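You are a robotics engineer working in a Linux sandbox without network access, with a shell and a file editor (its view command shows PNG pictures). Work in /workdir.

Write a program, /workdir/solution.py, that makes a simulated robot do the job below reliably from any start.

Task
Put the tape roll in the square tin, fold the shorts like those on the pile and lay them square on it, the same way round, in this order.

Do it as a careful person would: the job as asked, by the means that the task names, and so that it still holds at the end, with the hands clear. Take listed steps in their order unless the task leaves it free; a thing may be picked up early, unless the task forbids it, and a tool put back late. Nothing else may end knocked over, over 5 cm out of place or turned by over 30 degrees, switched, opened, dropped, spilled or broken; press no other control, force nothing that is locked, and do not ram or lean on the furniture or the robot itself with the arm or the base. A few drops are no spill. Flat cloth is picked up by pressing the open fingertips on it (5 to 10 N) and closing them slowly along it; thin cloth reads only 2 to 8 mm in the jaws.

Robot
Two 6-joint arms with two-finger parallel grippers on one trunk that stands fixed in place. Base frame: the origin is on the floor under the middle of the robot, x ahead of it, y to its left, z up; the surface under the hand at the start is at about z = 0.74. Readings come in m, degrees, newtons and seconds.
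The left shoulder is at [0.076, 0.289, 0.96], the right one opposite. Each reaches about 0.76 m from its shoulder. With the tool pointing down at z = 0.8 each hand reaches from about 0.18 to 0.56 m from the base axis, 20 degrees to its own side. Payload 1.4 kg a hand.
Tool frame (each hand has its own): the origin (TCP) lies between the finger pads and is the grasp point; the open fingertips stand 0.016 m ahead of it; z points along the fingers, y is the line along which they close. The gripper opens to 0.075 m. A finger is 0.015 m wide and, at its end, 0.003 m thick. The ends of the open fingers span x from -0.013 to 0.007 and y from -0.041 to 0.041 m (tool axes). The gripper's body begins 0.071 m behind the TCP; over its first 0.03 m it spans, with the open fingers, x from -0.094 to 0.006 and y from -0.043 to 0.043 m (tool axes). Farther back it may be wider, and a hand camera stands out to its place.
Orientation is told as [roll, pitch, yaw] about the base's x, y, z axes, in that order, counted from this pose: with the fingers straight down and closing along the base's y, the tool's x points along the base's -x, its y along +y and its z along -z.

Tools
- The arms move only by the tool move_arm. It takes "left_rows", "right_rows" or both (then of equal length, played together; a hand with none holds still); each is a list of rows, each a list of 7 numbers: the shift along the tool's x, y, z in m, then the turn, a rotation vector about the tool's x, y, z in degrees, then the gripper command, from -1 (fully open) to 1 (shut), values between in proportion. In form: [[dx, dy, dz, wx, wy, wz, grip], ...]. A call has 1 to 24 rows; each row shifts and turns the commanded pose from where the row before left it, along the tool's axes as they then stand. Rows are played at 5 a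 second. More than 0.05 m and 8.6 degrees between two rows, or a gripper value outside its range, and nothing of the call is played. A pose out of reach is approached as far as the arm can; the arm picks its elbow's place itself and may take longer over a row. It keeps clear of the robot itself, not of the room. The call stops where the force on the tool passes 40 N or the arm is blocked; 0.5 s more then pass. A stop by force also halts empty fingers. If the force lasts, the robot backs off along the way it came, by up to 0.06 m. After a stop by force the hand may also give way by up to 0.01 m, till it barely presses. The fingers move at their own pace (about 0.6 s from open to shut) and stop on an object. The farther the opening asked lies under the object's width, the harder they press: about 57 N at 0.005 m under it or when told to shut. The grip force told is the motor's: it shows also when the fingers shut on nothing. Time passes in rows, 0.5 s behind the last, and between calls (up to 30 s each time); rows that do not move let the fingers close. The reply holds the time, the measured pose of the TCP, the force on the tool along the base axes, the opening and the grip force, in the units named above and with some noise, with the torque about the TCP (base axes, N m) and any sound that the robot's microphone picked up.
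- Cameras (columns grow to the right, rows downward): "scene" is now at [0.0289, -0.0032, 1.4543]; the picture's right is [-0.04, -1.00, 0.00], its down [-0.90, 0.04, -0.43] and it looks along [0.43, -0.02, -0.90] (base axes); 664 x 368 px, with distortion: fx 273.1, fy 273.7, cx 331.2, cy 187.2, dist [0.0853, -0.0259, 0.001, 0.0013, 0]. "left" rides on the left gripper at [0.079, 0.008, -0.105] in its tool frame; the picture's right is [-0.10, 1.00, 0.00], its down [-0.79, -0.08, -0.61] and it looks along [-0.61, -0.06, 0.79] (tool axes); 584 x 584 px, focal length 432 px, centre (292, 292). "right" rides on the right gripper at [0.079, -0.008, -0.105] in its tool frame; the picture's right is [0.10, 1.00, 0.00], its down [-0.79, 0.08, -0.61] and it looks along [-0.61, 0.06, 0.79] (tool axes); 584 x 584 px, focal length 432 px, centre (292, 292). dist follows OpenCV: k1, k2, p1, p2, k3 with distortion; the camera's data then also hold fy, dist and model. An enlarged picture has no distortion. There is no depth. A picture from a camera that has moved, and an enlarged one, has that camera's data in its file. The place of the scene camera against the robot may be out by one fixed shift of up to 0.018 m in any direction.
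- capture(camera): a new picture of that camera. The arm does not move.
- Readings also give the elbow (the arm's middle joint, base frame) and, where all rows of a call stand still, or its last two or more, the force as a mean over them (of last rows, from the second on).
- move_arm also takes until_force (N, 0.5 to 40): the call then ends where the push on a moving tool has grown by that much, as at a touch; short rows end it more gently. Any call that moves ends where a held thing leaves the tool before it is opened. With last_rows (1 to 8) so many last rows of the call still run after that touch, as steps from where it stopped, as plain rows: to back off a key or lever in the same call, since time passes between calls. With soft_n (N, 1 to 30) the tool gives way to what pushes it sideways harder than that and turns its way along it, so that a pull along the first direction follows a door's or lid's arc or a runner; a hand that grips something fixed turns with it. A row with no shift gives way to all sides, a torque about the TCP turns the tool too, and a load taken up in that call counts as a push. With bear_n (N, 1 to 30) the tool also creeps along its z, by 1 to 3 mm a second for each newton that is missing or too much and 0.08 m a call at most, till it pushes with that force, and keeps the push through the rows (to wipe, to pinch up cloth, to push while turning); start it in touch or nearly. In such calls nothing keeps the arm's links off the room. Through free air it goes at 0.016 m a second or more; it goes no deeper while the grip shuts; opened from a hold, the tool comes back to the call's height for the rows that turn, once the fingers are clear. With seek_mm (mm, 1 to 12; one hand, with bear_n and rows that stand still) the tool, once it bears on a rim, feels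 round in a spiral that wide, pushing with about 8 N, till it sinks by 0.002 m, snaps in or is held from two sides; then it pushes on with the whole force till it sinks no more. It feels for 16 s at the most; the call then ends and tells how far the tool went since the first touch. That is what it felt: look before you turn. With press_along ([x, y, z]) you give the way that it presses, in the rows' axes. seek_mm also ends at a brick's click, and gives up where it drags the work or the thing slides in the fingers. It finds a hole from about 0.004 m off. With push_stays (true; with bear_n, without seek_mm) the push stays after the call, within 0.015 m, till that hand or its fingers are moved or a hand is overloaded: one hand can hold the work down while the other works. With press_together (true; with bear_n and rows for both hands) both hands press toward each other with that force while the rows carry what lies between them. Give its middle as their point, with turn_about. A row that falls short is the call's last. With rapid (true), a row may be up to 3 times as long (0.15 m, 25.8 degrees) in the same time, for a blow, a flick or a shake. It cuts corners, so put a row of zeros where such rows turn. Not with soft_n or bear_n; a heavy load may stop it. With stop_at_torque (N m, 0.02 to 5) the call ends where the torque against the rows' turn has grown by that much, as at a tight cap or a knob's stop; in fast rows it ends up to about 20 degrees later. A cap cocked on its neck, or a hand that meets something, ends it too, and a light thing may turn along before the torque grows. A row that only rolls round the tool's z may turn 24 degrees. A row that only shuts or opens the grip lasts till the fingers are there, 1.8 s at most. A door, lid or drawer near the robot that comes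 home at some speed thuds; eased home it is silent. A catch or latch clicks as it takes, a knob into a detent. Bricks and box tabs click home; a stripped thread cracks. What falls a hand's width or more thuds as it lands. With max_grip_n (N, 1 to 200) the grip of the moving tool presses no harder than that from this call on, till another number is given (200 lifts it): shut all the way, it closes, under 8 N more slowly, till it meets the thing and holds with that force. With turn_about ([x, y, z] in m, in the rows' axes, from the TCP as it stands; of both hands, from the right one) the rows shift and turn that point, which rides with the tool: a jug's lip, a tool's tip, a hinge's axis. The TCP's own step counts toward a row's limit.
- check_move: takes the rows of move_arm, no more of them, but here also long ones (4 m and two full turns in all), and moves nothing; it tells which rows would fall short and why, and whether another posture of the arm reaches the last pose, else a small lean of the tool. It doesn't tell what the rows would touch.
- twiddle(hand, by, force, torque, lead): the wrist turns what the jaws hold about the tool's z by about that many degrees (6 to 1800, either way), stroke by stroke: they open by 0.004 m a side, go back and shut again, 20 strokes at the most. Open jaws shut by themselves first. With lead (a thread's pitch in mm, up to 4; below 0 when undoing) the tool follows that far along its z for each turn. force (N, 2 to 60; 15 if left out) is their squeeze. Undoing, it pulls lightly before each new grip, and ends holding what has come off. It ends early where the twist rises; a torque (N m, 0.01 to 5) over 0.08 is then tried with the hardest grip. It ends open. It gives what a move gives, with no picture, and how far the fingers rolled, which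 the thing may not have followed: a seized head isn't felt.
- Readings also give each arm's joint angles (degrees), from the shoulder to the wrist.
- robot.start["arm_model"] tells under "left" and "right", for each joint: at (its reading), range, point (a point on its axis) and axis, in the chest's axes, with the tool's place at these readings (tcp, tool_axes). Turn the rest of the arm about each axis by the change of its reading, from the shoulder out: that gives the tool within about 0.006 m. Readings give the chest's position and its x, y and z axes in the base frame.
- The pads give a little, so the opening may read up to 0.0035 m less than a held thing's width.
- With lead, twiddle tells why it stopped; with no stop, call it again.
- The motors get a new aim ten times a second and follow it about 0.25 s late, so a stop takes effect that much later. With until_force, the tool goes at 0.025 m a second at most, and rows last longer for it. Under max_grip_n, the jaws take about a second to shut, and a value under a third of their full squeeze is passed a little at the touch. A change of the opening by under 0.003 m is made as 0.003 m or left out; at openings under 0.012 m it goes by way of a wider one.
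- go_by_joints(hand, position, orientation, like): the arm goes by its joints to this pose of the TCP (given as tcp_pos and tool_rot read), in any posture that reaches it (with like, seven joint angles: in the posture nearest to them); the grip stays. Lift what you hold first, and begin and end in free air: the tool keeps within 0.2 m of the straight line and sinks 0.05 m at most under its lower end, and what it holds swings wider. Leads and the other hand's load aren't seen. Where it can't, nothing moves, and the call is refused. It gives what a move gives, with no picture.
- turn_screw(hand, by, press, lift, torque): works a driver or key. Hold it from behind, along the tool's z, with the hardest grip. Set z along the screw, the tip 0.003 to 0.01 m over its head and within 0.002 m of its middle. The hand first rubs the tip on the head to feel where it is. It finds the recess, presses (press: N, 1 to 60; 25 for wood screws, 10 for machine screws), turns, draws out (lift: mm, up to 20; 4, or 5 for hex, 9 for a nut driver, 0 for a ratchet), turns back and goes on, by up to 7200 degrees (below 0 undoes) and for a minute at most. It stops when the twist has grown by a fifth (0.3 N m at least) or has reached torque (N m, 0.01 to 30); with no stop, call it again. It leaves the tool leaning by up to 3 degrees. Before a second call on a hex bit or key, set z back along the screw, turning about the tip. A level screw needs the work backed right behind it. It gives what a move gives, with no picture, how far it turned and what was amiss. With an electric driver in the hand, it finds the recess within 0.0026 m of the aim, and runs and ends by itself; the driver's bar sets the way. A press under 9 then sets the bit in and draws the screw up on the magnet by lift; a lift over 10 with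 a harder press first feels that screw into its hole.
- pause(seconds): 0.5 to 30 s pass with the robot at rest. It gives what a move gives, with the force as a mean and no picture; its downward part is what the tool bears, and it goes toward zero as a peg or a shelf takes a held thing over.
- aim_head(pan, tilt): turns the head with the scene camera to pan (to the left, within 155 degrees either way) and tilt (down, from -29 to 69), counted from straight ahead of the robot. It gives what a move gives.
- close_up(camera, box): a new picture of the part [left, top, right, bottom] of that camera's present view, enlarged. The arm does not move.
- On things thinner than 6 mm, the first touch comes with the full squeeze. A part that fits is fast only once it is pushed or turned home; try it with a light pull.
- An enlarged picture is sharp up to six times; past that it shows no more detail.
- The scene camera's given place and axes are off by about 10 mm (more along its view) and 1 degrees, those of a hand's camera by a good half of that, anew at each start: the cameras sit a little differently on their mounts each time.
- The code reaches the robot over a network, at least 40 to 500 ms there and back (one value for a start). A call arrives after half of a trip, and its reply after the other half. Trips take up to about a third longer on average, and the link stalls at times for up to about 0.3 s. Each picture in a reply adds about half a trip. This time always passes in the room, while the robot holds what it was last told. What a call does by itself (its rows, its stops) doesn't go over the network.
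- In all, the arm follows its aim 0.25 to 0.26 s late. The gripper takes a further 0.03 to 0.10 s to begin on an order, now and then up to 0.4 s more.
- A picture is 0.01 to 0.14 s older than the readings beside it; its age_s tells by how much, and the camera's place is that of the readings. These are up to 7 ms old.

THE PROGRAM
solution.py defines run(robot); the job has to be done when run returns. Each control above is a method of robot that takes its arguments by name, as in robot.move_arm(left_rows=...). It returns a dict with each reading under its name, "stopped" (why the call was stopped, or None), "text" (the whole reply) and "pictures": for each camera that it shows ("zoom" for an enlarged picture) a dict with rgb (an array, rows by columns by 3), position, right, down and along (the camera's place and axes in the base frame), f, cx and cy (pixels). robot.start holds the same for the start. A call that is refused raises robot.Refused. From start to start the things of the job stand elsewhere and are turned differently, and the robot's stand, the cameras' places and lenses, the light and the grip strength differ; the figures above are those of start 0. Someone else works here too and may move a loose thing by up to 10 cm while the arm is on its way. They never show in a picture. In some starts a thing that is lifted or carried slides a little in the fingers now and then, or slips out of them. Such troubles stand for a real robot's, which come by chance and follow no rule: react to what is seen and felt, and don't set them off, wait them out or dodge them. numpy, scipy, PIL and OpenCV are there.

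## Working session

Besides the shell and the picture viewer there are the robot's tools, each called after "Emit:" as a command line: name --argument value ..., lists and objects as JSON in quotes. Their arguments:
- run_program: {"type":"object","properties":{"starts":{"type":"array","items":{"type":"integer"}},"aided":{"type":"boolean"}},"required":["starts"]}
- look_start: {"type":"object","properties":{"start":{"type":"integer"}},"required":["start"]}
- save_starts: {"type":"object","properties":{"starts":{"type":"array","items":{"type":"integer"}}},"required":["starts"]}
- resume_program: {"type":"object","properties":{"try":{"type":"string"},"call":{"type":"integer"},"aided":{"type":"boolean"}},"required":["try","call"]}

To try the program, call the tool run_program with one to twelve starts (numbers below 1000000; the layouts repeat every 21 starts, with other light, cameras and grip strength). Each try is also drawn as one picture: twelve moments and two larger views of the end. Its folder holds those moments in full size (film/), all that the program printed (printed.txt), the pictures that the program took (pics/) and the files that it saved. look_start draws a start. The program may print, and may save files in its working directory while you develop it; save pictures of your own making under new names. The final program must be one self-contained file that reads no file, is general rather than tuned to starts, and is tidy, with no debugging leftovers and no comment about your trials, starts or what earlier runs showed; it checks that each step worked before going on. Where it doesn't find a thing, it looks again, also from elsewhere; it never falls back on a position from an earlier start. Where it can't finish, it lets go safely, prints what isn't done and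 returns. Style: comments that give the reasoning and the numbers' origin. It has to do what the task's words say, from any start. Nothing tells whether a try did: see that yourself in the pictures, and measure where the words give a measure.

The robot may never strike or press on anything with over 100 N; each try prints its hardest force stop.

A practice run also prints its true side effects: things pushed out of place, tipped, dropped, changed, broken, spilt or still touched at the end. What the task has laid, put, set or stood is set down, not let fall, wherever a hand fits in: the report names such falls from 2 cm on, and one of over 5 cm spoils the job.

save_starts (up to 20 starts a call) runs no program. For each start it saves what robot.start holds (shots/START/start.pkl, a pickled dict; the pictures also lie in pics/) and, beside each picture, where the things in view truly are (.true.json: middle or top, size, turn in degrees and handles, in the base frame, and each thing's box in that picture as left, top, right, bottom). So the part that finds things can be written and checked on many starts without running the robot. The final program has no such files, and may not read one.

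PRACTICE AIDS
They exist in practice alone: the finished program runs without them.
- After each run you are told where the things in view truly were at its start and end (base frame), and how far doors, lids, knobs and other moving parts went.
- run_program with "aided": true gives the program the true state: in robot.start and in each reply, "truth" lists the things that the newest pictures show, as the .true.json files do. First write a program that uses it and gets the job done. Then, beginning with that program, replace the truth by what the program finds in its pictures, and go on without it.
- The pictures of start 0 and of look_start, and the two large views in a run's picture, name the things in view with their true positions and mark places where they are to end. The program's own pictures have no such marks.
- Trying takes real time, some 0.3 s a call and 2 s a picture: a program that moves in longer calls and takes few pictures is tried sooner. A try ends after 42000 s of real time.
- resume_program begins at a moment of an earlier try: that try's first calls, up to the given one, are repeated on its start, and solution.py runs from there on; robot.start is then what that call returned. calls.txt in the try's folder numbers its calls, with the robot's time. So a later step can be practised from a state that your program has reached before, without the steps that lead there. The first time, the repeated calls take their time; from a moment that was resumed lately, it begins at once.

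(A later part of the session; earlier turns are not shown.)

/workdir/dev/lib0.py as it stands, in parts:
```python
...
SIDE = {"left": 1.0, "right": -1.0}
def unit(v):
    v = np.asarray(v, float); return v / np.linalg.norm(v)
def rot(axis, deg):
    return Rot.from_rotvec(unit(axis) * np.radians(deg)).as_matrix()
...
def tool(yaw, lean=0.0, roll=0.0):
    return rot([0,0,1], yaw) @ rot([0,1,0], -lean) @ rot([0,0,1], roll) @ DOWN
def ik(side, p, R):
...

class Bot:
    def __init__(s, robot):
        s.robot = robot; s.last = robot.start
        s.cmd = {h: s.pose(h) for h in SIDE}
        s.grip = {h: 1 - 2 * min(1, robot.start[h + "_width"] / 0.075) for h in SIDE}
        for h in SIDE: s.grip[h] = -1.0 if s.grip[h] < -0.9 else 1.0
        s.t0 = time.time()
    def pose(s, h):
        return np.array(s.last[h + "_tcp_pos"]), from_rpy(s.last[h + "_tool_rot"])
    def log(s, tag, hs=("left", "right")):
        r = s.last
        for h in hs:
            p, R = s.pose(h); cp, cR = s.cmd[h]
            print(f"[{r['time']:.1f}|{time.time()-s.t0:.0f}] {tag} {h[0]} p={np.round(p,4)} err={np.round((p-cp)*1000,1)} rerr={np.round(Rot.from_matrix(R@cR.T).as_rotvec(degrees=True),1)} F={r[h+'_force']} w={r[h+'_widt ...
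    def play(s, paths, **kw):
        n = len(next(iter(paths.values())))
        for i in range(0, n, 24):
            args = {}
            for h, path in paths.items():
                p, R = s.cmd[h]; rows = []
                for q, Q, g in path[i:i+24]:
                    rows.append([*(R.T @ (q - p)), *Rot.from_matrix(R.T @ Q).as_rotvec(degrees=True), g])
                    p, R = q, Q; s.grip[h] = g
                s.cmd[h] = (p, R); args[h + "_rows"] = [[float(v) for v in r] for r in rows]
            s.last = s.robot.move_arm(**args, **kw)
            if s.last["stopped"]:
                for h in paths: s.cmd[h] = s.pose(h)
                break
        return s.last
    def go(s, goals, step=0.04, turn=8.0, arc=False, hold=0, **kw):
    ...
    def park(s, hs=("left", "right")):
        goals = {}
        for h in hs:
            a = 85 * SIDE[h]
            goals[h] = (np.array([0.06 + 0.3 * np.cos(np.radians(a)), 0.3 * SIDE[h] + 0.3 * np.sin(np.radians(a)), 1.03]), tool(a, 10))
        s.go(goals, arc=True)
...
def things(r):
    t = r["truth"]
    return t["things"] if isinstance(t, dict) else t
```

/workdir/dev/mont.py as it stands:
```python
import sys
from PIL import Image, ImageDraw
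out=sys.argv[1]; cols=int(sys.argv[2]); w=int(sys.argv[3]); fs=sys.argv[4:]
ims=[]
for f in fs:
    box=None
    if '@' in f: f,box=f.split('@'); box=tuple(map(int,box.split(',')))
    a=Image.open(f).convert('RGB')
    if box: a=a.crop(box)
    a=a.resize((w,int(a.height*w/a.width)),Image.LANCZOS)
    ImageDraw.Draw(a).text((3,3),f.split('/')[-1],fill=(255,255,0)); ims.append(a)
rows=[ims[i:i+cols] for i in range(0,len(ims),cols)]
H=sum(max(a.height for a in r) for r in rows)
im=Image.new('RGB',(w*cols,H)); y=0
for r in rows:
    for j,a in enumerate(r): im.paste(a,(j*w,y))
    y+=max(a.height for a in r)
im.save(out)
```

```bash
cd /workdir; ls runs/003_start21; cat > dev/vis.py <<'EOF'
import numpy as np, cv2, pickle, json
def project(pic, P):
    d = np.asarray(P, float) - pic["position"]
    z = d @ np.asarray(pic["along"]); x = d @ np.asarray(pic["right"]) / z; y = d @ np.asarray(pic["down"]) / z
    if "dist" in pic:
        k1, k2, p1, p2, k3 = pic["dist"]; r2 = np.minimum(x*x + y*y, 2.5)
        s = 1 + k1*r2 + k2*r2**2 + k3*r2**3
        x, y = x*s + 2*p1*x*y + p2*(r2 + 2*x*x), y*s + p1*(r2 + 2*y*y) + 2*p2*x*y
    return np.stack([pic["f"]*x + pic["cx"], pic.get("fy", pic["f"])*y + pic["cy"]], -1)
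def top(pic, z=0.743, x=(0.05, 1.1), y=(-0.75, 0.85), res=0.0025):
    X, Y = np.meshgrid(np.arange(x[1], x[0], -res), np.arange(y[1], y[0], -res), indexing="ij")
    uv = project(pic, np.stack([X, Y, np.full_like(X, z)], -1)).astype(np.float32)
    im = cv2.remap(pic["rgb"], uv[..., 0], uv[..., 1], cv2.INTER_LINEAR)
    return im, lambda p: (int(round((y[1] - p[1]) / res)), int(round((x[1] - p[0]) / res)))
def load(path):
    d = json.load(open(path.replace(".png", ".json"))); d["rgb"] = cv2.imread(path)[..., ::-1].copy(); return d
EOF
cat > dev/t1.py <<'EOF'
import sys; sys.path.insert(0,'dev')
from vis import *
ims=[]
for i in (21,23,25,27,28,30):
    v=pickle.load(open(f'runs/003_start{i}/views.pkl','rb'))
    im,px=top(v['scene']['pictures']['scene'])
    if i==21: print(v['aim']['pictures'].keys(), {k:(x.shape if k=='rgb' else x) for k,x in v['zl']['pictures']['zoom'].items()}, [t['name'] for t in v['scene']['truth']])
    for s in (1,-1):
        for r in (0.5,0.64,0.72): cv2.circle(im,px((0.06,0.3*s)),int(r/0.0025),(255,255,0) if s>0 else (255,0,255),1)
    for t in v['start']['truth']+v['scene']['truth']:
        for c in t.get('own_corners',[]): cv2.circle(im,px(c),3,(255,0,0),1)
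        if 'centre' in t: cv2.circle(im,px(t['centre']),3,(0,255,0),1)
    ims.append(im)
cv2.imwrite('z.png',np.vstack([np.hstack(ims[:3]),np.hstack(ims[3:])])[...,::-1])
EOF
python3 dev/t1.py
```

```text
calls.txt
film
film.png
pics
printed.txt
solution.py
views.pkl
dict_keys([]) {'position': array([3.7000e-02, 1.0000e-04, 1.4607e+00]), 'right': array([ 7.e-04, -1.e+00,  0.e+00]), 'down': array([-8.668e-01, -6.000e-04, -4.986e-01]), 'along': array([ 4.986e-01,  4.000e-04, -8.668e-01]), 'f': 406.1, 'cx': 469.8, 'cy': 217.3, 'age_s': 0.112, 'rgb': (370, 664, 3)} ['tape roll', 'tin', 'blue work shorts']
```

View /workdir/z.png

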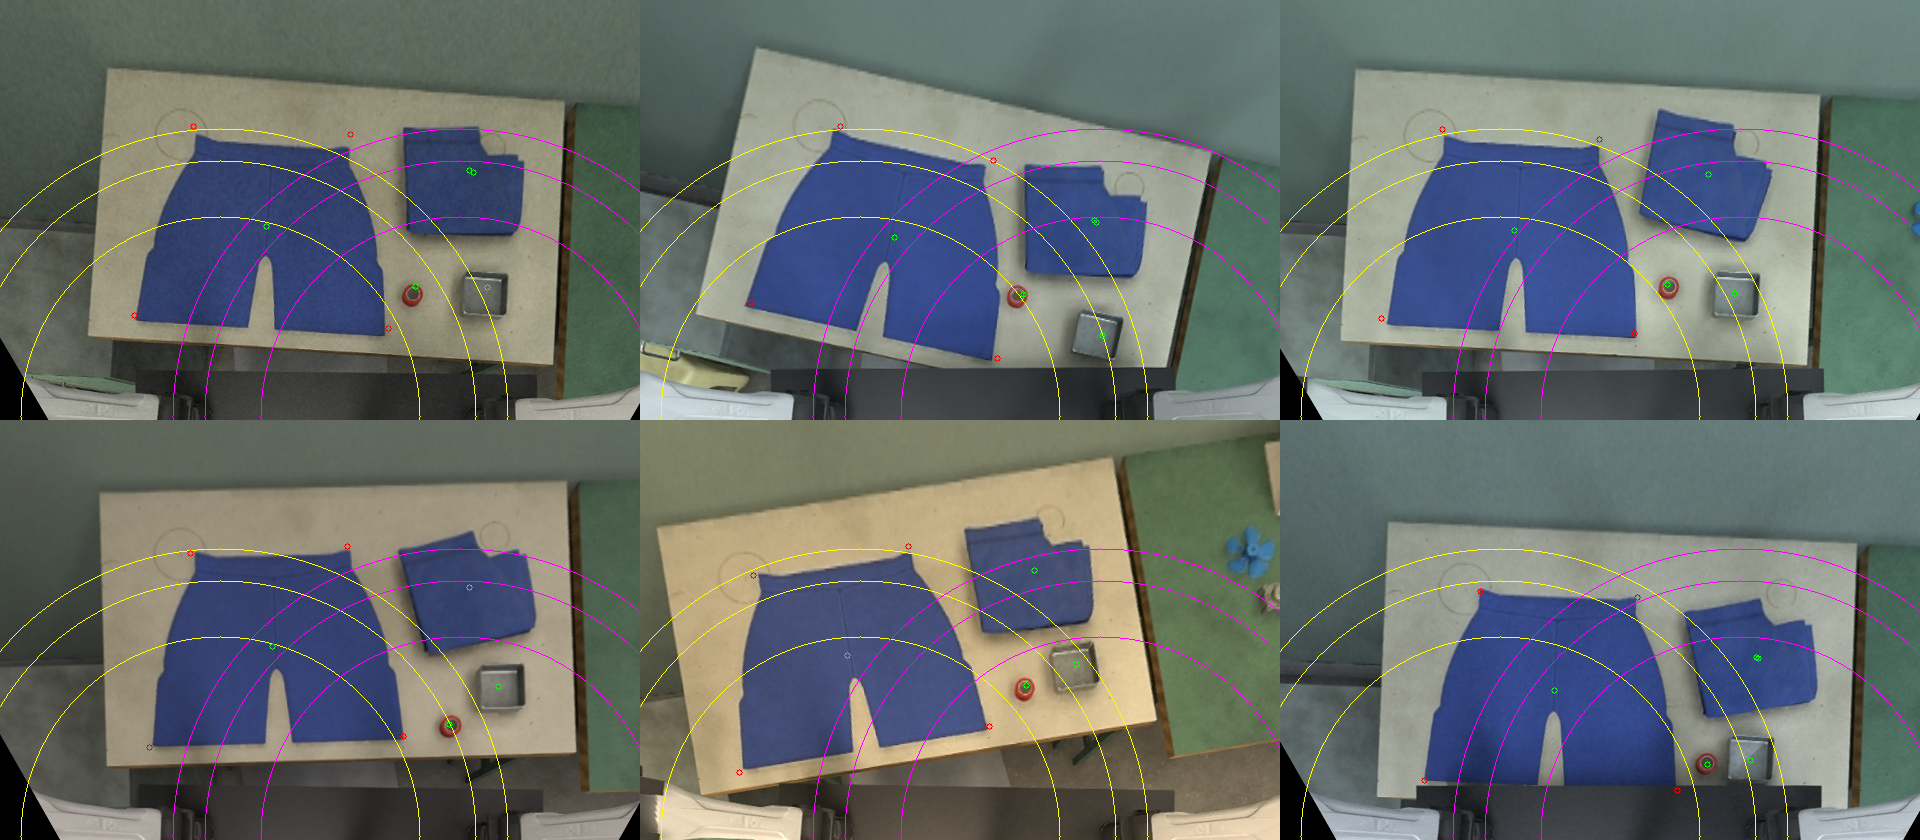

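```bash
cd /workdir/dev; cat >> lib0.py <<'EOF'

def truth(r, name):
    return [t for t in things(r) if t["name"] == name][0]
def pinch(b, goals, ztouch=0.757, force=7, n=10, start=-1.0):
    b.go({h: (np.array([p[0], p[1], ztouch + 0.012]), R, start) for h, (p, R) in goals.items()}, step=0.03)
    b.log("above", goals)
    wig = lambda h, i, g: (b.cmd[h][0] + b.cmd[h][1][:, 0] * 0.0002 * (i % 2), b.cmd[h][1], g)
    gs = [start] * 5 + list(np.linspace(start, 1, n)) + [1.0] * 3
    b.play({h: [wig(h, i + 1, g) for i, g in enumerate(gs)] for h in goals}, bear_n=force)
    b.log("shut", goals)
    for h in goals: b.cmd[h] = (np.array([*b.cmd[h][0][:2], b.pose(h)[0][2]]), b.cmd[h][1])
def look(b, tag, zoom=None):
    r = b.robot.capture(camera="scene") if zoom is None else b.robot.close_up(camera="scene", box=zoom)
    for t in things(r):
        if "blue work" in t["name"]: print("T", tag, {k: t[k] for k in ("centre", "own_corners", "neck", "top_z", "lies_open")})
    return r
EOF
cat > p3.py <<'EOF'

def run(robot):
    b = Bot(robot)
    sh = truth(robot.start, "blue work shorts")
    C = np.array(sh["own_corners"]); hem = (C[0] + C[1]) / 2
    u = unit((np.array(sh["neck"]) - hem) * [1, 1, 0]); v = np.array([-u[1], u[0], 0]); psi = np.degrees(np.arctan2(u[1], u[0]))
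    p = hem + 0.27 * u; p[2] = 0
    R = tool(psi, 0); Z = np.array([0, 0, 1.0])
    b.go({"left": (p + 0.9 * Z, R), "right": (np.array([0.42, -0.3, 0.92]), tool(75, 30))})
    pinch(b, {"left": (p, R)})
    for z in (0.85, 0.95, 1.10):
        b.go({"left": (p + z * Z, R)}, step=0.03); b.log("lift", ["left"])
        look(b, "lift"); robot.capture(camera="right")
    b.go({"left": (p + 0.76 * Z + 0.34 * v, R)}, step=0.025); b.log("lay", ["left"])
    look(b, "lay"); robot.capture(camera="right")
    b.go({"left": (*b.cmd["left"], -0.3)})
    b.go({"left": (p + 0.95 * Z + 0.34 * v, R)})
    b.park()
    look(b, "end", [100, 60, 400, 270])
EOF
cat lib0.py p3.py > ../solution.py
```

```text
(no output)
```

Emit:
run_program --starts '[9]' --aided true

```text
start 9: the program ran to its end; ended at 28 s after 19 calls; force stops 1, the hardest at 42 N; side effects: none; picture: runs/004_start9/film.png
truly, at the start (base frame, m): tape roll middle [0.24, -0.218, 0.749], turned -35.0 degrees; tin top [0.25, -0.324, 0.744], turned -4.0 degrees; blue work shorts middle [0.425, 0.165, 0.743], its own corners (two of the hem, then the upper outer ends) [[0.2, 0.491, 0.747], [0.174, -0.143, 0.746], [0.658, -0.043, 0.747], [0.673, 0.349, 0.751]], the middle of its top edge [0.666, 0.155, 0.742], 100% lying open; folded work shorts middle [0.508, -0.341, 0.764], turned -79.0 degrees; square tin middle [0.25, -0.324, 0.755], turned -4.0 degrees; folded work shorts middle [0.504, -0.346, 0.748], turned -81.0 degrees
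truly, at the end (base frame, m): tape roll middle [0.24, -0.218, 0.749], turned -35.0 degrees; tin top [0.25, -0.324, 0.744], turned -4.0 degrees; blue work shorts middle [0.445, 0.22, 0.754], its own corners (two of the hem, then the upper outer ends) [[0.214, 0.367, 0.755], [0.214, 0.051, 0.754], [0.635, 0.138, 0.749], [0.613, 0.236, 0.756]], the middle of its top edge [0.665, 0.156, 0.742], 54% lying open; square tin middle [0.25, -0.324, 0.755], turned -4.0 degrees
[4.2|2] above l p=[0.4593 0.1612 0.7738] err=[ 2.5 -2.1  4.8] rerr=[-0.3 -0.9  0.2] F=[-2.5, 0.0, 2.2] w=0.0751 ff=0.1 stop=None
[9.5|43] shut l p=[0.4592 0.1665 0.7569] err=[  2.4   3.2 -12.1] rerr=[ 0.4 -0.5  0.2] F=[-1.9, 0.3, 9.2] w=0.0022 ff=43.6 stop=None
[10.9|53] lift l p=[0.4515 0.1688 0.8168] err=[ -5.3   5.5 -33.2] rerr=[0.8 1.2 0.1] F=[-1.0, 0.1, -2.5] w=0.0022 ff=44.0 stop=None
T lift {'centre': [0.424, 0.163, 0.748], 'own_corners': [[0.202, 0.466, 0.755], [0.177, -0.127, 0.755], [0.644, -0.013, 0.775], [0.655, 0.32, 0.773]], 'neck': [0.667, 0.155, 0.742], 'top_z': 0.812, 'lies_open': 0.95}
[12.8|64] lift l p=[0.4563 0.1669 0.9175] err=[ -0.5   3.6 -32.5] rerr=[0.7 0.8 0.1] F=[-6.2, 2.4, -3.7] w=0.0022 ff=43.7 stop=None
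T lift {'centre': [0.432, 0.164, 0.772], 'own_corners': [[0.209, 0.399, 0.752], [0.188, -0.059, 0.755], [0.611, 0.066, 0.774], [0.62, 0.247, 0.77]], 'neck': [0.667, 0.155, 0.742], 'top_z': 0.913, 'lies_open': 0.76}
[14.2|71] lift l p=[0.46   0.1668 0.9513] err=[   3.2    3.5 -148.7] rerr=[ 0.2 -1.2  0.2] F=[-8.7, 1.7, -4.8] w=0.0022 ff=43.5 stop=None
T lift {'centre': [0.439, 0.162, 0.783], 'own_corners': [[0.219, 0.361, 0.752], [0.196, -0.028, 0.755], [0.609, 0.089, 0.758], [0.619, 0.23, 0.751]], 'neck': [0.668, 0.155, 0.742], 'top_z': 0.947, 'lies_open': 0.66}
[19.2|109] lay l p=[0.4437 0.3529 0.7528] err=[0. 0. 0.] rerr=[0. 0. 0.] F=[5.2, 0.8, 1.0] w=0.0022 ff=44.2 stop=stopped in row 20 (left hand): the force on the tool passed its limit at 42 N (the readings are from after the stop); the commanded pose is now the measured one
T lay {'centre': [0.444, 0.219, 0.753], 'own_corners': [[0.217, 0.368, 0.755], [0.214, 0.051, 0.754], [0.635, 0.142, 0.751], [0.612, 0.235, 0.756]], 'neck': [0.665, 0.156, 0.742], 'top_z': 0.8, 'lies_open': 0.53}
T end {'centre': [0.445, 0.22, 0.754], 'own_corners': [[0.214, 0.367, 0.755], [0.214, 0.051, 0.754], [0.635, 0.138, 0.749], [0.613, 0.236, 0.756]], 'neck': [0.665, 0.156, 0.742], 'top_z': 0.8, 'lies_open': 0.54}
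```

```bash
cd /workdir; P=runs/004_start9/pics; ls $P | grep png | tr '\n' ' '; python3 dev/mont.py z.png 4 480 $(ls $P/*right.png | tail -n +2) $(for f in $(ls $P/*scene.png | tail -n +3); do echo $f@100,50,420,280; done) $P/*zoom.png
```

```text
000_left.png 000_right.png 000_scene.png 006_scene.png 007_right.png 009_scene.png 010_right.png 012_scene.png 013_right.png 015_scene.png 016_right.png 021_zoom.png 
```

View /workdir/z.png

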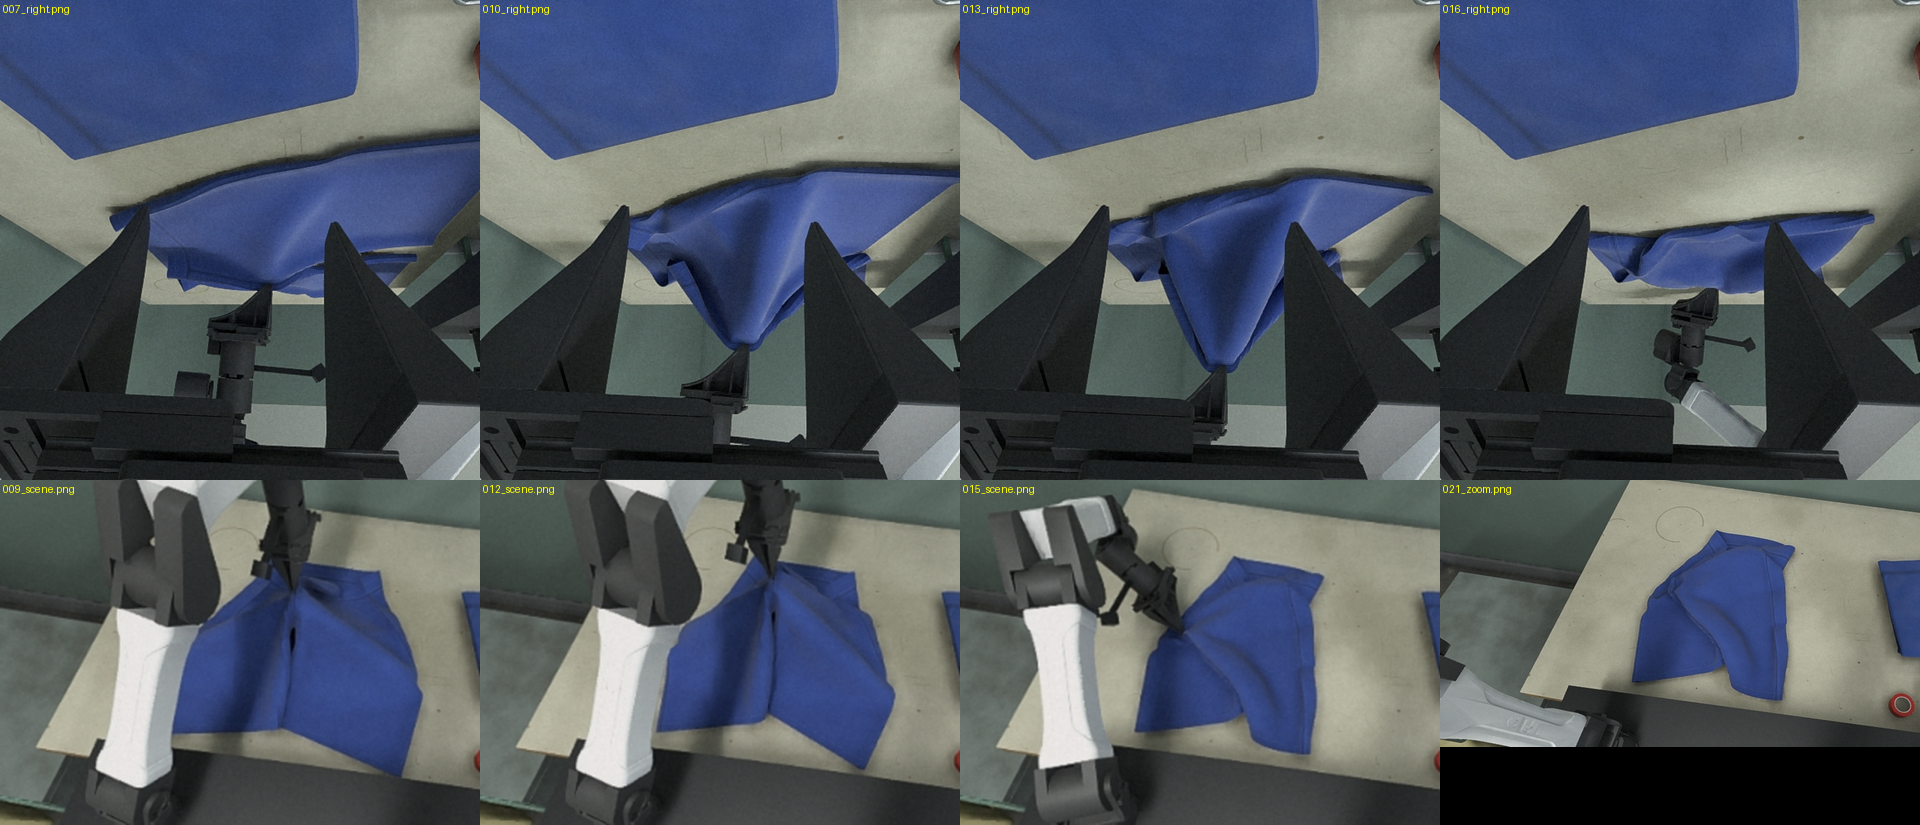

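```bash
cd /workdir/dev; cat > p4.py <<'EOF'

def run(robot):
    b = Bot(robot); Z = np.array([0, 0, 1.0])
    b.park(["left"])
    h = "right"
    def chk(p, R):
        cp, cR = b.cmd[h]
        r = robot.check_move(right_rows=[[*map(float, cR.T @ (np.array(p) - cp)), *map(float, Rot.from_matrix(cR.T @ R).as_rotvec(degrees=True)), -1.0]])
        q, L = ik(h, np.array(p), R)
        print("CHK", p, np.round(q), round(L, 3), r["text"][:230].replace("\n", " | "))
    for x in (0.52, 0.54, 0.55): chk([x, -0.3, 0.78], tool(0))
    for x in (0.76, 0.78, 0.80): chk([x, -0.3, 0.80], tool(0, 75, 90))
    for x in (0.20, 0.17): chk([x, -0.1, 0.78], tool(0))
    chk([0.45, -0.3, 0.76], tool(0, 75, 90)); chk([0.45, -0.3, 0.76], tool(0, 75, -90)); chk([0.35, -0.3, 0.76], tool(0, 60, -90))
    b.robot.aim_head(pan=0, tilt=60)
    data = []
    for p, R in (([0.30, -0.50, 0], tool(0)), ([0.33, -0.05, 0], tool(45)), ([0.50, -0.08, 0], tool(30, 10)), ([0.5, -0.08, 0], tool(30, 10, -90)), ([0.64, -0.09, 0], tool(20, 35)), ([0.68, -0.09, 0], tool(20, 60, -90))):
        p = np.array(p, float)
        b.go({h: (p + 0.88 * Z, R, 1.0)}); b.log("hi", [h])
        data.append(robot.capture(camera="right"))
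        b.go({h: (p + 0.775 * Z, R)}); b.log("lo", [h])
        for z in (0.76, 0.75, 0.74, 0.73, 0.72):
            b.go({h: (p + z * Z, R)}, hold=2); b.log(f"z{z}", [h])
            if z == 0.75: data.append(robot.capture(camera="right")); data.append(robot.capture(camera="scene"))
            if b.last[h + "_force"][2] > 14: break
        b.go({h: (p + 0.88 * Z, R)})
    pickle.dump(data, open("data.pkl", "wb"))
EOF
cat lib0.py p4.py > ../solution.py
```

```text
(no output)
```

Emit:
run_program --starts '[0]' --aided true

```text
start 0: the program ran to its end; ended at 75 s after 78 calls; force stops 0; side effects: none; picture: runs/005_start0/film.png
truly, at the start (base frame, m): tape roll middle [0.384, -0.188, 0.749], turned -75.0 degrees; tin top [0.383, -0.368, 0.744], turned -93.0 degrees; blue work shorts middle [0.534, 0.186, 0.743], its own corners (two of the hem, then the upper outer ends) [[0.312, 0.514, 0.747], [0.281, -0.119, 0.746], [0.765, -0.025, 0.747], [0.784, 0.368, 0.751]], the middle of its top edge [0.776, 0.174, 0.742], 100% lying open; square tin middle [0.383, -0.368, 0.755], turned -93.0 degrees; folded work shorts middle [0.675, -0.322, 0.764], turned -88.0 degrees; folded work shorts middle [0.669, -0.332, 0.748], turned -90.0 degrees
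truly, at the end (base frame, m): tape roll middle [0.384, -0.188, 0.749], turned -75.0 degrees; tin top [0.383, -0.368, 0.744], turned -93.0 degrees; blue work shorts middle [0.534, 0.186, 0.742], its own corners (two of the hem, then the upper outer ends) [[0.312, 0.515, 0.745], [0.282, -0.121, 0.744], [0.765, -0.025, 0.745], [0.785, 0.369, 0.749]], the middle of its top edge [0.776, 0.174, 0.742], 100% lying open; folded work shorts middle [0.678, -0.322, 0.764], turned -91.0 degrees; folded work shorts middle [0.67, -0.334, 0.748], turned -92.0 degrees; square tin middle [0.383, -0.368, 0.755], turned -93.0 degrees
 p=[ 0.5015 -0.0777  0.7679] err=[1.5 2.3 7.9] rerr=[ 0.1 -0.5  0.5] F=[0.5, 0.8, 2.0] w=0.0 ff=39.1 stop=None
[45.5|90] z0.75 r p=[ 0.5023 -0.0773  0.7588] err=[2.3 2.7 8.8] rerr=[ 0.1 -0.6  0.5] F=[0.7, 0.0, 1.3] w=0.0 ff=39.3 stop=None
[46.9|96] z0.74 r p=[ 0.5027 -0.0772  0.7534] err=[ 2.7  2.8 13.4] rerr=[ 0.4 -0.5  0.4] F=[-0.6, -0.2, 4.4] w=0.0 ff=38.9 stop=None
[48.1|102] z0.73 r p=[ 0.5035 -0.0764  0.753 ] err=[ 3.5  3.6 23. ] rerr=[ 0.8 -0.6  0.4] F=[-4.3, -2.1, 7.4] w=0.0 ff=39.6 stop=None
[49.3|107] z0.72 r p=[ 0.5043 -0.0751  0.7525] err=[ 4.3  4.9 32.5] rerr=[ 1.5 -0.6  0.5] F=[-6.1, -2.7, 10.4] w=0.0 ff=38.7 stop=None
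[53.6|114] hi r p=[ 0.6399 -0.0878  0.886 ] err=[-0.1  2.2  6. ] rerr=[ 0.  -0.5 -0.1] F=[-5.4, -2.2, 0.4] w=0.0 ff=38.7 stop=None
[55.0|115] lo r p=[ 0.6483 -0.0905  0.7916] err=[ 8.3 -0.5 16.6] rerr=[ 0.5 -1.6 -0.7] F=[0.3, -0.1, 2.1] w=0.0 ff=38.5 stop=None
[56.1|116] z0.76 r p=[ 0.642  -0.0935  0.7661] err=[ 2.  -3.5  6.1] rerr=[-0.  -0.1 -0.7] F=[0.0, -0.6, 1.7] w=0.0 ff=39.2 stop=None
[57.3|117] z0.75 r p=[ 0.6439 -0.0921  0.7597] err=[ 3.9 -2.1  9.7] rerr=[ 0.1 -0.6 -0.7] F=[0.4, -0.6, 2.8] w=0.0 ff=38.9 stop=None
[58.7|118] z0.74 r p=[ 0.6432 -0.0917  0.7512] err=[ 3.2 -1.7 11.2] rerr=[ 0.1 -0.4 -0.6] F=[-6.4, -3.0, 2.1] w=0.0 ff=39.1 stop=None
[59.9|119] z0.73 r p=[ 0.6445 -0.0914  0.7509] err=[ 4.5 -1.4 20.9] rerr=[ 0.1 -0.5 -0.6] F=[-4.1, -2.6, 6.1] w=0.0 ff=38.2 stop=None
[61.1|120] z0.72 r p=[ 0.6445 -0.0913  0.7504] err=[ 4.5 -1.3 30.4] rerr=[ 0.1 -0.5 -0.6] F=[-9.9, -4.0, 9.2] w=0.0 ff=38.5 stop=None
[65.7|122] hi r p=[ 0.6809 -0.0897  0.8754] err=[ 0.9  0.3 -4.6] rerr=[-0.2  0.6  0.3] F=[6.0, 0.8, -1.0] w=0.0 ff=38.8 stop=None
[67.0|123] lo r p=[ 0.6769 -0.0903  0.7738] err=[-3.1 -0.3 -1.2] rerr=[-0.3  0.9  0.3] F=[-6.7, -1.1, 2.7] w=0.0 ff=38.8 stop=None
[68.1|124] z0.76 r p=[ 0.6802 -0.0891  0.7651] err=[0.2 0.9 5.1] rerr=[-0.1 -0.   0.3] F=[-2.0, -0.1, 0.5] w=0.0 ff=39.3 stop=None
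[69.3|126] z0.75 r p=[ 0.6845 -0.0883  0.7646] err=[ 4.5  1.7 14.6] rerr=[ 0.1 -1.5  0.3] F=[-5.2, -0.4, 3.6] w=0.0 ff=38.9 stop=None
[70.7|129] z0.74 r p=[ 0.6888 -0.0865  0.7646] err=[ 8.8  3.5 24.6] rerr=[ 0.2 -3.1  0.2] F=[-11.8, -1.3, 10.2] w=0.0 ff=38.7 stop=None
[71.9|130] z0.73 r p=[ 0.6942 -0.0855  0.7664] err=[14.2  4.5 36.4] rerr=[ 0.6 -4.8  0.1] F=[-6.3, -2.6, 8.0] w=0.0 ff=39.3 stop=None
[73.1|132] z0.72 r p=[ 0.7003 -0.0842  0.7678] err=[20.3  5.8 47.8] rerr=[ 1.  -6.6  0.2] F=[-7.5, -2.2, 9.4] w=0.0 ff=39.4 stop=None
```

```bash
cd /workdir; head -36 runs/005_start0/printed.txt | cut -c1-300; P=runs/005_start0/pics; python3 dev/mont.py z.png 3 600 $(for f in $(ls $P/*scene.png | tail -n +2); do echo $f@280,60,600,300; done)
```

```text
CHK [0.52, -0.3, 0.78] [ 0. 64. 52. 64.  0.  0.] 0.488 every row is in reach
CHK [0.54, -0.3, 0.78] [ 0. 73. 35. 72.  0.  0.] 0.508 every row is in reach
CHK [0.55, -0.3, 0.78] [ 0. 83. 14. 83.  0.  0.] 0.518 every row is in reach
CHK [0.76, -0.3, 0.8] [  5.  76.  68. -39.  -5. -89.] 0.46 every row is in reach
CHK [0.78, -0.3, 0.8] [  4.  81.  57. -33.  -4. -89.] 0.48 every row is in reach
CHK [0.8, -0.3, 0.8] [  4.  87.  43. -25.  -4. -89.] 0.499 every row is in reach
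CHK [0.2, -0.1, 0.78] [ 47.  19. 134.  28.   0.  47.] 0.259 every row is in reach
CHK [0.17, -0.1, 0.78] [ 52.  16. 138.  26.   0.  52.] 0.24 right hand would fall short: row 1 (row 1: the arm would meet the robot's body; short by 0.005 m and 0.0 degrees; no clear posture reaches the last pose from here; it does with the tool turned by [-11.0, 11.0, 0.0] degrees about t
CHK [0.45, -0.3, 0.76] [  11.   70.  149. -113.  -10.  -87.] 0.198 right hand would fall short: row 1 (row 1: joint 4 at its end (1 is at the shoulder); short by 0.031 m and 14.0 degrees; no clear posture reaches the last pose from here; it does with the tool turned by [-3.0, 11.0, -10.0] degrees
CHK [0.45, -0.3, 0.76] [ -11.   70.  149. -113.   10.   87.] 0.198 right hand would fall short: row 1 (row 1: joint 4 at its end (1 is at the shoulder); short by 0.035 m and 16.0 degrees; no clear posture reaches the last pose from here; it does with the tool turned by [0.0, 15.0, 0.0] degrees ab
CHK [0.35, -0.3, 0.76] [ -17.   67.  171. -116.   14.   81.] 0.105 right hand would fall short: row 1 (row 1: joint 4 at its end (1 is at the shoulder); short by 0.022 m and 10.0 degrees; no clear posture reaches the last pose from here; it does with the tool turned by [0.0, 15.0, 0.0] degrees ab
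[8.7|5] hi r p=[ 0.2992 -0.5     0.8831] err=[-0.8  0.   3.1] rerr=[-0.1  0.2  0.1] F=[-4.3, 3.8, -0.3] w=0.0 ff=38.9 stop=None
[10.0|7] lo r p=[ 0.3022 -0.5025  0.7817] err=[ 2.2 -2.5  6.7] rerr=[-0.5 -0.3  0.2] F=[0.1, 0.6, 1.6] w=0.0 ff=39.1 stop=None
[11.2|7] z0.76 r p=[ 0.3017 -0.5022  0.7657] err=[ 1.7 -2.2  5.7] rerr=[-0.4 -0.2  0.2] F=[0.6, -0.1, 2.1] w=0.0 ff=39.4 stop=None
[12.3|8] z0.75 r p=[ 0.3027 -0.5027  0.7559] err=[ 2.7 -2.7  5.9] rerr=[-0.4 -0.2  0.2] F=[0.6, -0.2, 2.6] w=0.0 ff=39.2 stop=None
[13.8|9] z0.74 r p=[ 0.3028 -0.5026  0.7556] err=[ 2.8 -2.6 15.6] rerr=[-0.4 -0.2  0.2] F=[-1.5, 0.6, 8.6] w=0.0 ff=39.6 stop=None
[14.9|10] z0.73 r p=[ 0.3024 -0.5029  0.7553] err=[ 2.4 -2.9 25.3] rerr=[-0.4 -0.2  0.2] F=[-2.0, 2.5, 16.9] w=0.0 ff=40.2 stop=None
[19.3|12] hi r p=[ 0.3272 -0.0519  0.8819] err=[-2.8 -1.9  1.9] rerr=[ 0.4 -0.2  0.1] F=[-4.1, -5.7, -0.3] w=0.0 ff=39.0 stop=None
[20.6|14] lo r p=[ 0.3312 -0.0492  0.7798] err=[1.2 0.8 4.8] rerr=[ 0.6 -0.4 -0.1] F=[-1.6, -0.5, 0.9] w=0.0 ff=39.1 stop=None
[21.8|16] z0.76 r p=[ 0.3299 -0.0494  0.7641] err=[-0.1  0.6  4.1] rerr=[ 0.4 -0.3  0. ] F=[-0.2, 0.3, 1.1] w=0.0 ff=39.1 stop=None
[22.9|22] z0.75 r p=[ 0.3298 -0.0483  0.7596] err=[-0.2  1.7  9.6] rerr=[ 0.5 -0.4  0.1] F=[-0.9, 0.9, 5.1] w=0.0 ff=38.8 stop=None
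[24.4|32] z0.74 r p=[ 0.3303 -0.0491  0.7593] err=[ 0.3  0.9 19.3] rerr=[ 0.4 -0.3  0. ] F=[-3.7, -2.9, 8.4] w=0.0 ff=39.2 stop=None
[25.5|40] z0.73 r p=[ 0.3299 -0.0488  0.759 ] err=[-0.1  1.2 29. ] rerr=[ 0.4 -0.3  0. ] F=[-3.5, -4.4, 13.9] w=0.0 ff=39.1 stop=None
[26.7|47] z0.72 r p=[ 0.3301 -0.0486  0.7588] err=[ 0.1  1.4 38.8] rerr=[ 0.2 -0.1  0. ] F=[-3.4, -3.5, 19.6] w=0.0 ff=39.4 stop=None
[29.9|54] hi r p=[ 0.4974 -0.0781  0.885 ] err=[-2.6  1.9  5. ] rerr=[-0.1 -0.3  0.3] F=[-9.9, -5.0, -2.6] w=0.0 ff=39.7 stop=None
[31.2|55] lo r p=[ 0.5029 -0.079   0.7802] err=[2.9 1.  5.2] rerr=[ 0.3 -0.9 -0.2] F=[1.9, 1.4, 1.0] w=0.0 ff=39.0 stop=None
[32.4|56] z0.76 r p=[ 0.5028 -0.0791  0.7653] err=[2.8 0.9 5.3] rerr=[ 0.2 -0.8 -0.2] F=[0.1, -0.6, 1.6] w=0.0 ff=39.2 stop=None
[33.5|60] z0.75 r p=[ 0.5032 -0.0789  0.7582] err=[3.2 1.1 8.2] rerr=[ 0.3 -0.9 -0.2] F=[-1.8, -0.8, 2.0] w=0.0 ff=39.7 stop=None
[35.0|68] z0.74 r p=[ 0.5032 -0.0792  0.7578] err=[ 3.2  0.8 17.8] rerr=[ 0.3 -0.9 -0.2] F=[0.5, -1.1, 6.1] w=0.0 ff=39.0 stop=None
[36.1|73] z0.73 r p=[ 0.5029 -0.0791  0.7573] err=[ 2.9  0.9 27.3] rerr=[ 0.3 -0.9 -0.2] F=[-0.2, -0.6, 8.0] w=0.0 ff=38.5 stop=None
[37.3|79] z0.72 r p=[ 0.5029 -0.0792  0.7569] err=[ 2.9  0.8 36.9] rerr=[ 0.3 -0.9 -0.2] F=[-2.7, -1.4, 12.2] w=0.0 ff=38.9 stop=None
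[41.9|87] hi r p=[ 0.4986 -0.0781  0.8751] err=[-1.4  1.9 -4.9] rerr=[-0.4  0.7  0.6] F=[5.4, 2.6, 0.6] w=0.0 ff=39.4 stop=None
[43.2|88] lo r p=[ 0.5012 -0.0779  0.7821] err=[1.2 2.1 7.1] rerr=[ 0.  -0.4  0.5] F=[-2.8, -0.6, 1.9] w=0.0 ff=38.8 stop=None
[44.4|89] z0.76 r p=[ 0.5015 -0.0777  0.7679] err=[1.5 2.3 7.9] rerr=[ 0.1 -0.5  0.5] F=[0.5, 0.8, 2.0] w=0.0 ff=39.1 stop=None
[45.5|90] z0.75 r p=[ 0.5023 -0.0773  0.7588] err=[2.3 2.7 8.8] rerr=[ 0.1 -0.6  0.5] F=[0.7, 0.0, 1.3] w=0.0 ff=39.3 stop=None
[46.9|96] z0.74 r p=[ 0.5027 -0.0772  0.7534] err=[ 2.7  2.8 13.4] rerr=[ 0.4 -0.5  0.4] F=[-0.6, -0.2, 4.4] w=0.0 ff=38.9 stop=None
```

View /workdir/z.png

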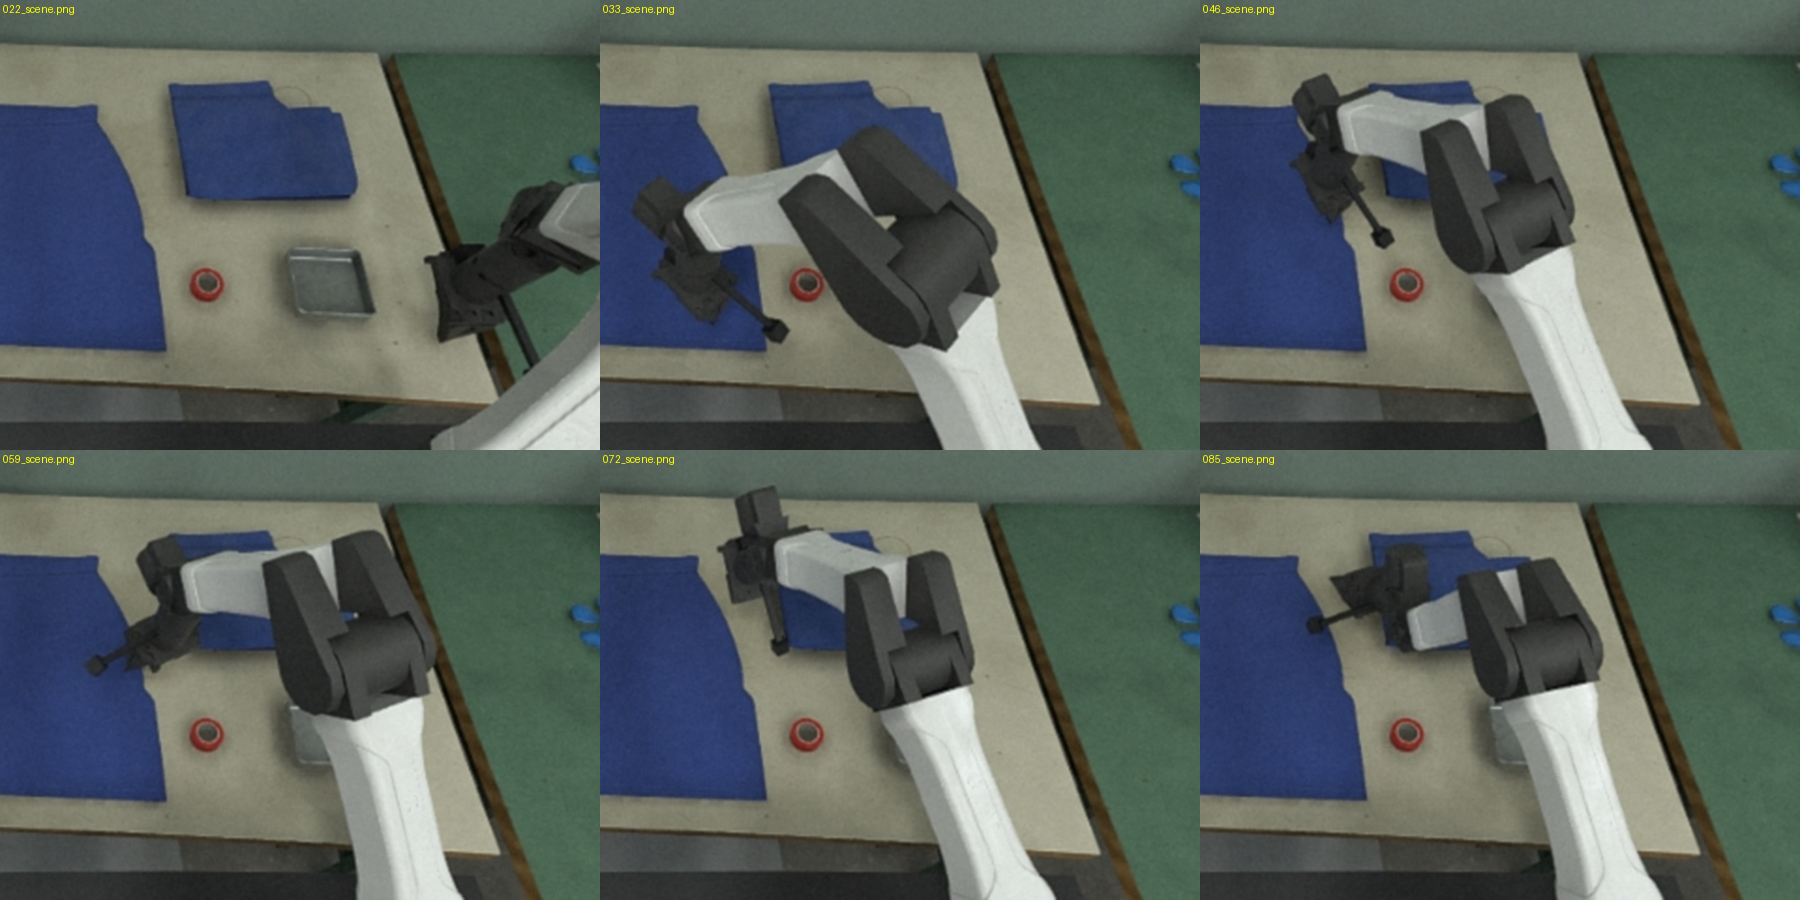

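```bash
cd /workdir/dev; cat >> lib0.py <<'EOF'

Z = np.array([0, 0, 1.0])
def frame(sh):
    C = np.array(sh["own_corners"]); hem = (C[0] + C[1]) / 2; hem[2] = 0
    u = unit(((C[2] + C[3]) / 2 - hem) * [1, 1, 0]); v = np.array([-u[1], u[0], 0])
    return hem, u, v, np.degrees(np.arctan2(u[1], u[0]))
def give(h, p, F):
    r = np.hypot(p[0] - 0.06, p[1] - 0.3 * SIDE[h])
    return 0.005 + F / np.interp(r, [0.2, 0.31, 0.37, 0.5, 0.62], [1200, 800, 550, 340, 280])
def gripval(w):
    return float(np.clip(1 - 2 * w / 0.075, -1, 1))
def edge_pinch(b, specs, tilt=10, s=0.035, gap=0.012, F=5, thick=0.004, n=8, still="outer"):
    """specs: hand -> (edge point, inward direction, R vertical with y along +-inward)"""
    paths = {}; pre = {}; dn = {}
    w0 = min(0.075, (s + gap) / np.cos(np.radians(tilt)))
    for h, (e, d, R0) in specs.items():
        ax = np.cross(d, Z)
        R = rot(ax, tilt) @ R0
        y = R[:, 1] * np.sign(R[:, 1] @ d)
        dz = give(h, e, F)
        def tcp(outer, w): return outer + y * w / 2 - 0.016 * R[:, 2]
        o0 = np.array([e[0], e[1], 0.74]) - gap * d
        pre[h] = (tcp(o0, w0) + 0.03 * Z, R, gripval(w0)); dn[h] = (tcp(o0, w0) - dz * Z, R)
        path = []
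        for t in np.arange(1, n + 1) / n:
            w = w0 * (1 - t)
            travel = {"outer": 0.0, "both": 0.5, "inner": 1.0}[still] * (s + gap) * t
            path.append((tcp(o0 + travel * d, w) - dz * Z + 0.0001 * t * Z, R, gripval(w)))
        paths[h] = path + [path[-1]] * 2
    b.go(pre); b.go(dn, step=0.02); b.log("down", specs)
    b.play(paths); b.log("shut", specs)
EOF
cat > p5.py <<'EOF'

def run(robot):
    b = Bot(robot)
    robot.aim_head(pan=8, tilt=60)
    hem, u, v, psi = frame(truth(robot.start, "blue work shorts"))
    pl = hem + 0.10 * u + 0.22 * v; pr = hem + 0.30 * u - 0.19 * v
    P = {"left": pl, "right": pr}; Rs = {"left": tool(psi + 20, 0), "right": tool(psi + 40, 15)}
    b.go({h: (P[h] + 0.80 * Z, Rs[h]) for h in P})
    zz = {h: 0.759 - give(h, P[h], 3) for h in P}
    b.go({h: (P[h] + zz[h] * Z, Rs[h]) for h in P}, step=0.02); b.log("press")
    c = (pl + pr) / 2
    paths = {h: [(c + rot(Z, -a) @ (P[h] - c) + zz[h] * Z, rot(Z, -a) @ Rs[h], -1.0) for a in np.linspace(4, 40, 10)] for h in P}
    b.play(paths); b.log("turned")
    look(b, "turned")
    b.go({h: (b.cmd[h][0] + 0.1 * Z, b.cmd[h][1]) for h in P})
    b.park()
    look(b, "end", [130, 50, 450, 290])
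EOF
cat lib0.py p5.py > ../solution.py
```

```text
(no output)
```

Emit:
run_program --starts '[1]' --aided true

```text
start 1: the program ran to its end; ended at 16 s after 9 calls; force stops 0; side effects: none; picture: runs/006_start1/film.png
truly, at the start (base frame, m): tape roll middle [0.308, -0.116, 0.749], turned 5.0 degrees; tin top [0.36, -0.309, 0.744], turned -92.0 degrees; blue work shorts middle [0.507, 0.245, 0.743], its own corners (two of the hem, then the upper outer ends) [[0.283, 0.572, 0.747], [0.256, -0.061, 0.746], [0.74, 0.037, 0.747], [0.756, 0.429, 0.751]], the middle of its top edge [0.749, 0.235, 0.742], 100% lying open; square tin middle [0.36, -0.309, 0.755], turned -92.0 degrees; folded work shorts middle [0.621, -0.229, 0.764], turned -90.0 degrees
truly, at the end (base frame, m): tape roll middle [0.308, -0.116, 0.749], turned 5.0 degrees; tin top [0.36, -0.309, 0.744], turned -92.0 degrees; blue work shorts middle [0.507, 0.245, 0.743], its own corners (two of the hem, then the upper outer ends) [[0.283, 0.572, 0.747], [0.256, -0.061, 0.746], [0.74, 0.037, 0.747], [0.756, 0.429, 0.751]], the middle of its top edge [0.749, 0.235, 0.742], 100% lying open
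[4.9|3] press l p=[0.3685 0.4015 0.7828] err=[-11.2 -69.1  34. ] rerr=[ 0.4 -0.6 -3.3] F=[0.1, -1.3, 2.1] w=0.075 ff=0.1 stop=None
[4.9|3] press r p=[0.4706 0.0091 0.7896] err=[-89.6 -42.5  46.2] rerr=[-2.   4.9 -9.9] F=[9.3, 7.5, -1.0] w=0.075 ff=0.2 stop=None
[7.6|4] turned l p=[0.5223 0.4006 0.7849] err=[-13.2 -79.   36.1] rerr=[-0.1 -0.4 -3. ] F=[0.1, 0.2, 0.4] w=0.075 ff=0.1 stop=None
[7.6|4] turned r p=[0.3197 0.029  0.8026] err=[-84.8 -13.6  59.2] rerr=[-1.5  4.4 -9.4] F=[3.9, 4.6, -1.1] w=0.075 ff=0.0 stop=None
T turned {'centre': [0.507, 0.245, 0.743], 'own_corners': [[0.283, 0.572, 0.747], [0.256, -0.061, 0.746], [0.74, 0.037, 0.747], [0.756, 0.429, 0.751]], 'neck': [0.749, 0.235, 0.742], 'top_z': 0.758, 'lies_open': 1.0}
T end {'centre': [0.507, 0.245, 0.743], 'own_corners': [[0.283, 0.572, 0.747], [0.256, -0.061, 0.746], [0.74, 0.037, 0.747], [0.756, 0.429, 0.751]], 'neck': [0.749, 0.235, 0.742], 'top_z': 0.758, 'lies_open': 1.0}
```

```bash
cd /workdir/dev; python3 - <<'EOF'
s=open('lib0.py').read()
s=s.replace('''            if s.last["stopped"]:
''','''            extra = [l for l in s.last["text"].split("\\n") if l.split(":")[0] not in s.last and "allow a turn" not in l]
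            if extra or any(k not in KNOWN and k.split("_", 1)[-1] not in KNOWN for k in s.last): print("NOTE", extra, {k: v for k, v in s.last.items() if k not in KNOWN and k.split("_", 1)[-1] not in KNOWN and "allow a turn" not in k}) if extra or any(k not in KNOWN and k.split("_", 1)[-1] not in KNOWN and "allow a turn" not in k for k in s.last) else None
            if s.last["stopped"]:
''')
s=s.replace('class Bot:','KNOWN = {"stopped", "text", "time", "tcp_pos", "tool_rot", "force", "mean force", "wrist_torque", "width", "finger_force", "joint angles", "elbow", "chest position", "chest axes", "head pan, tilt", "pictures", "truth"}\nclass Bot:')
open('lib0.py','w').write(s)
EOF
cat > p5b.py <<'EOF'

def run(robot):
    b = Bot(robot)
    robot.aim_head(pan=8, tilt=60)
    hem, u, v, psi = frame(truth(robot.start, "blue work shorts"))
    pl = hem + 0.10 * u + 0.22 * v; pr = hem + 0.30 * u - 0.19 * v
    P = {"left": pl, "right": pr}; Rs = {"left": tool(psi + 20, 0), "right": tool(psi + 40, 15)}
    b.go({h: (P[h] + 0.80 * Z, Rs[h]) for h in P}); b.log("x"); print(b.last["text"])
EOF
cat lib0.py p5b.py > ../solution.py
```

```text
(no output)
```

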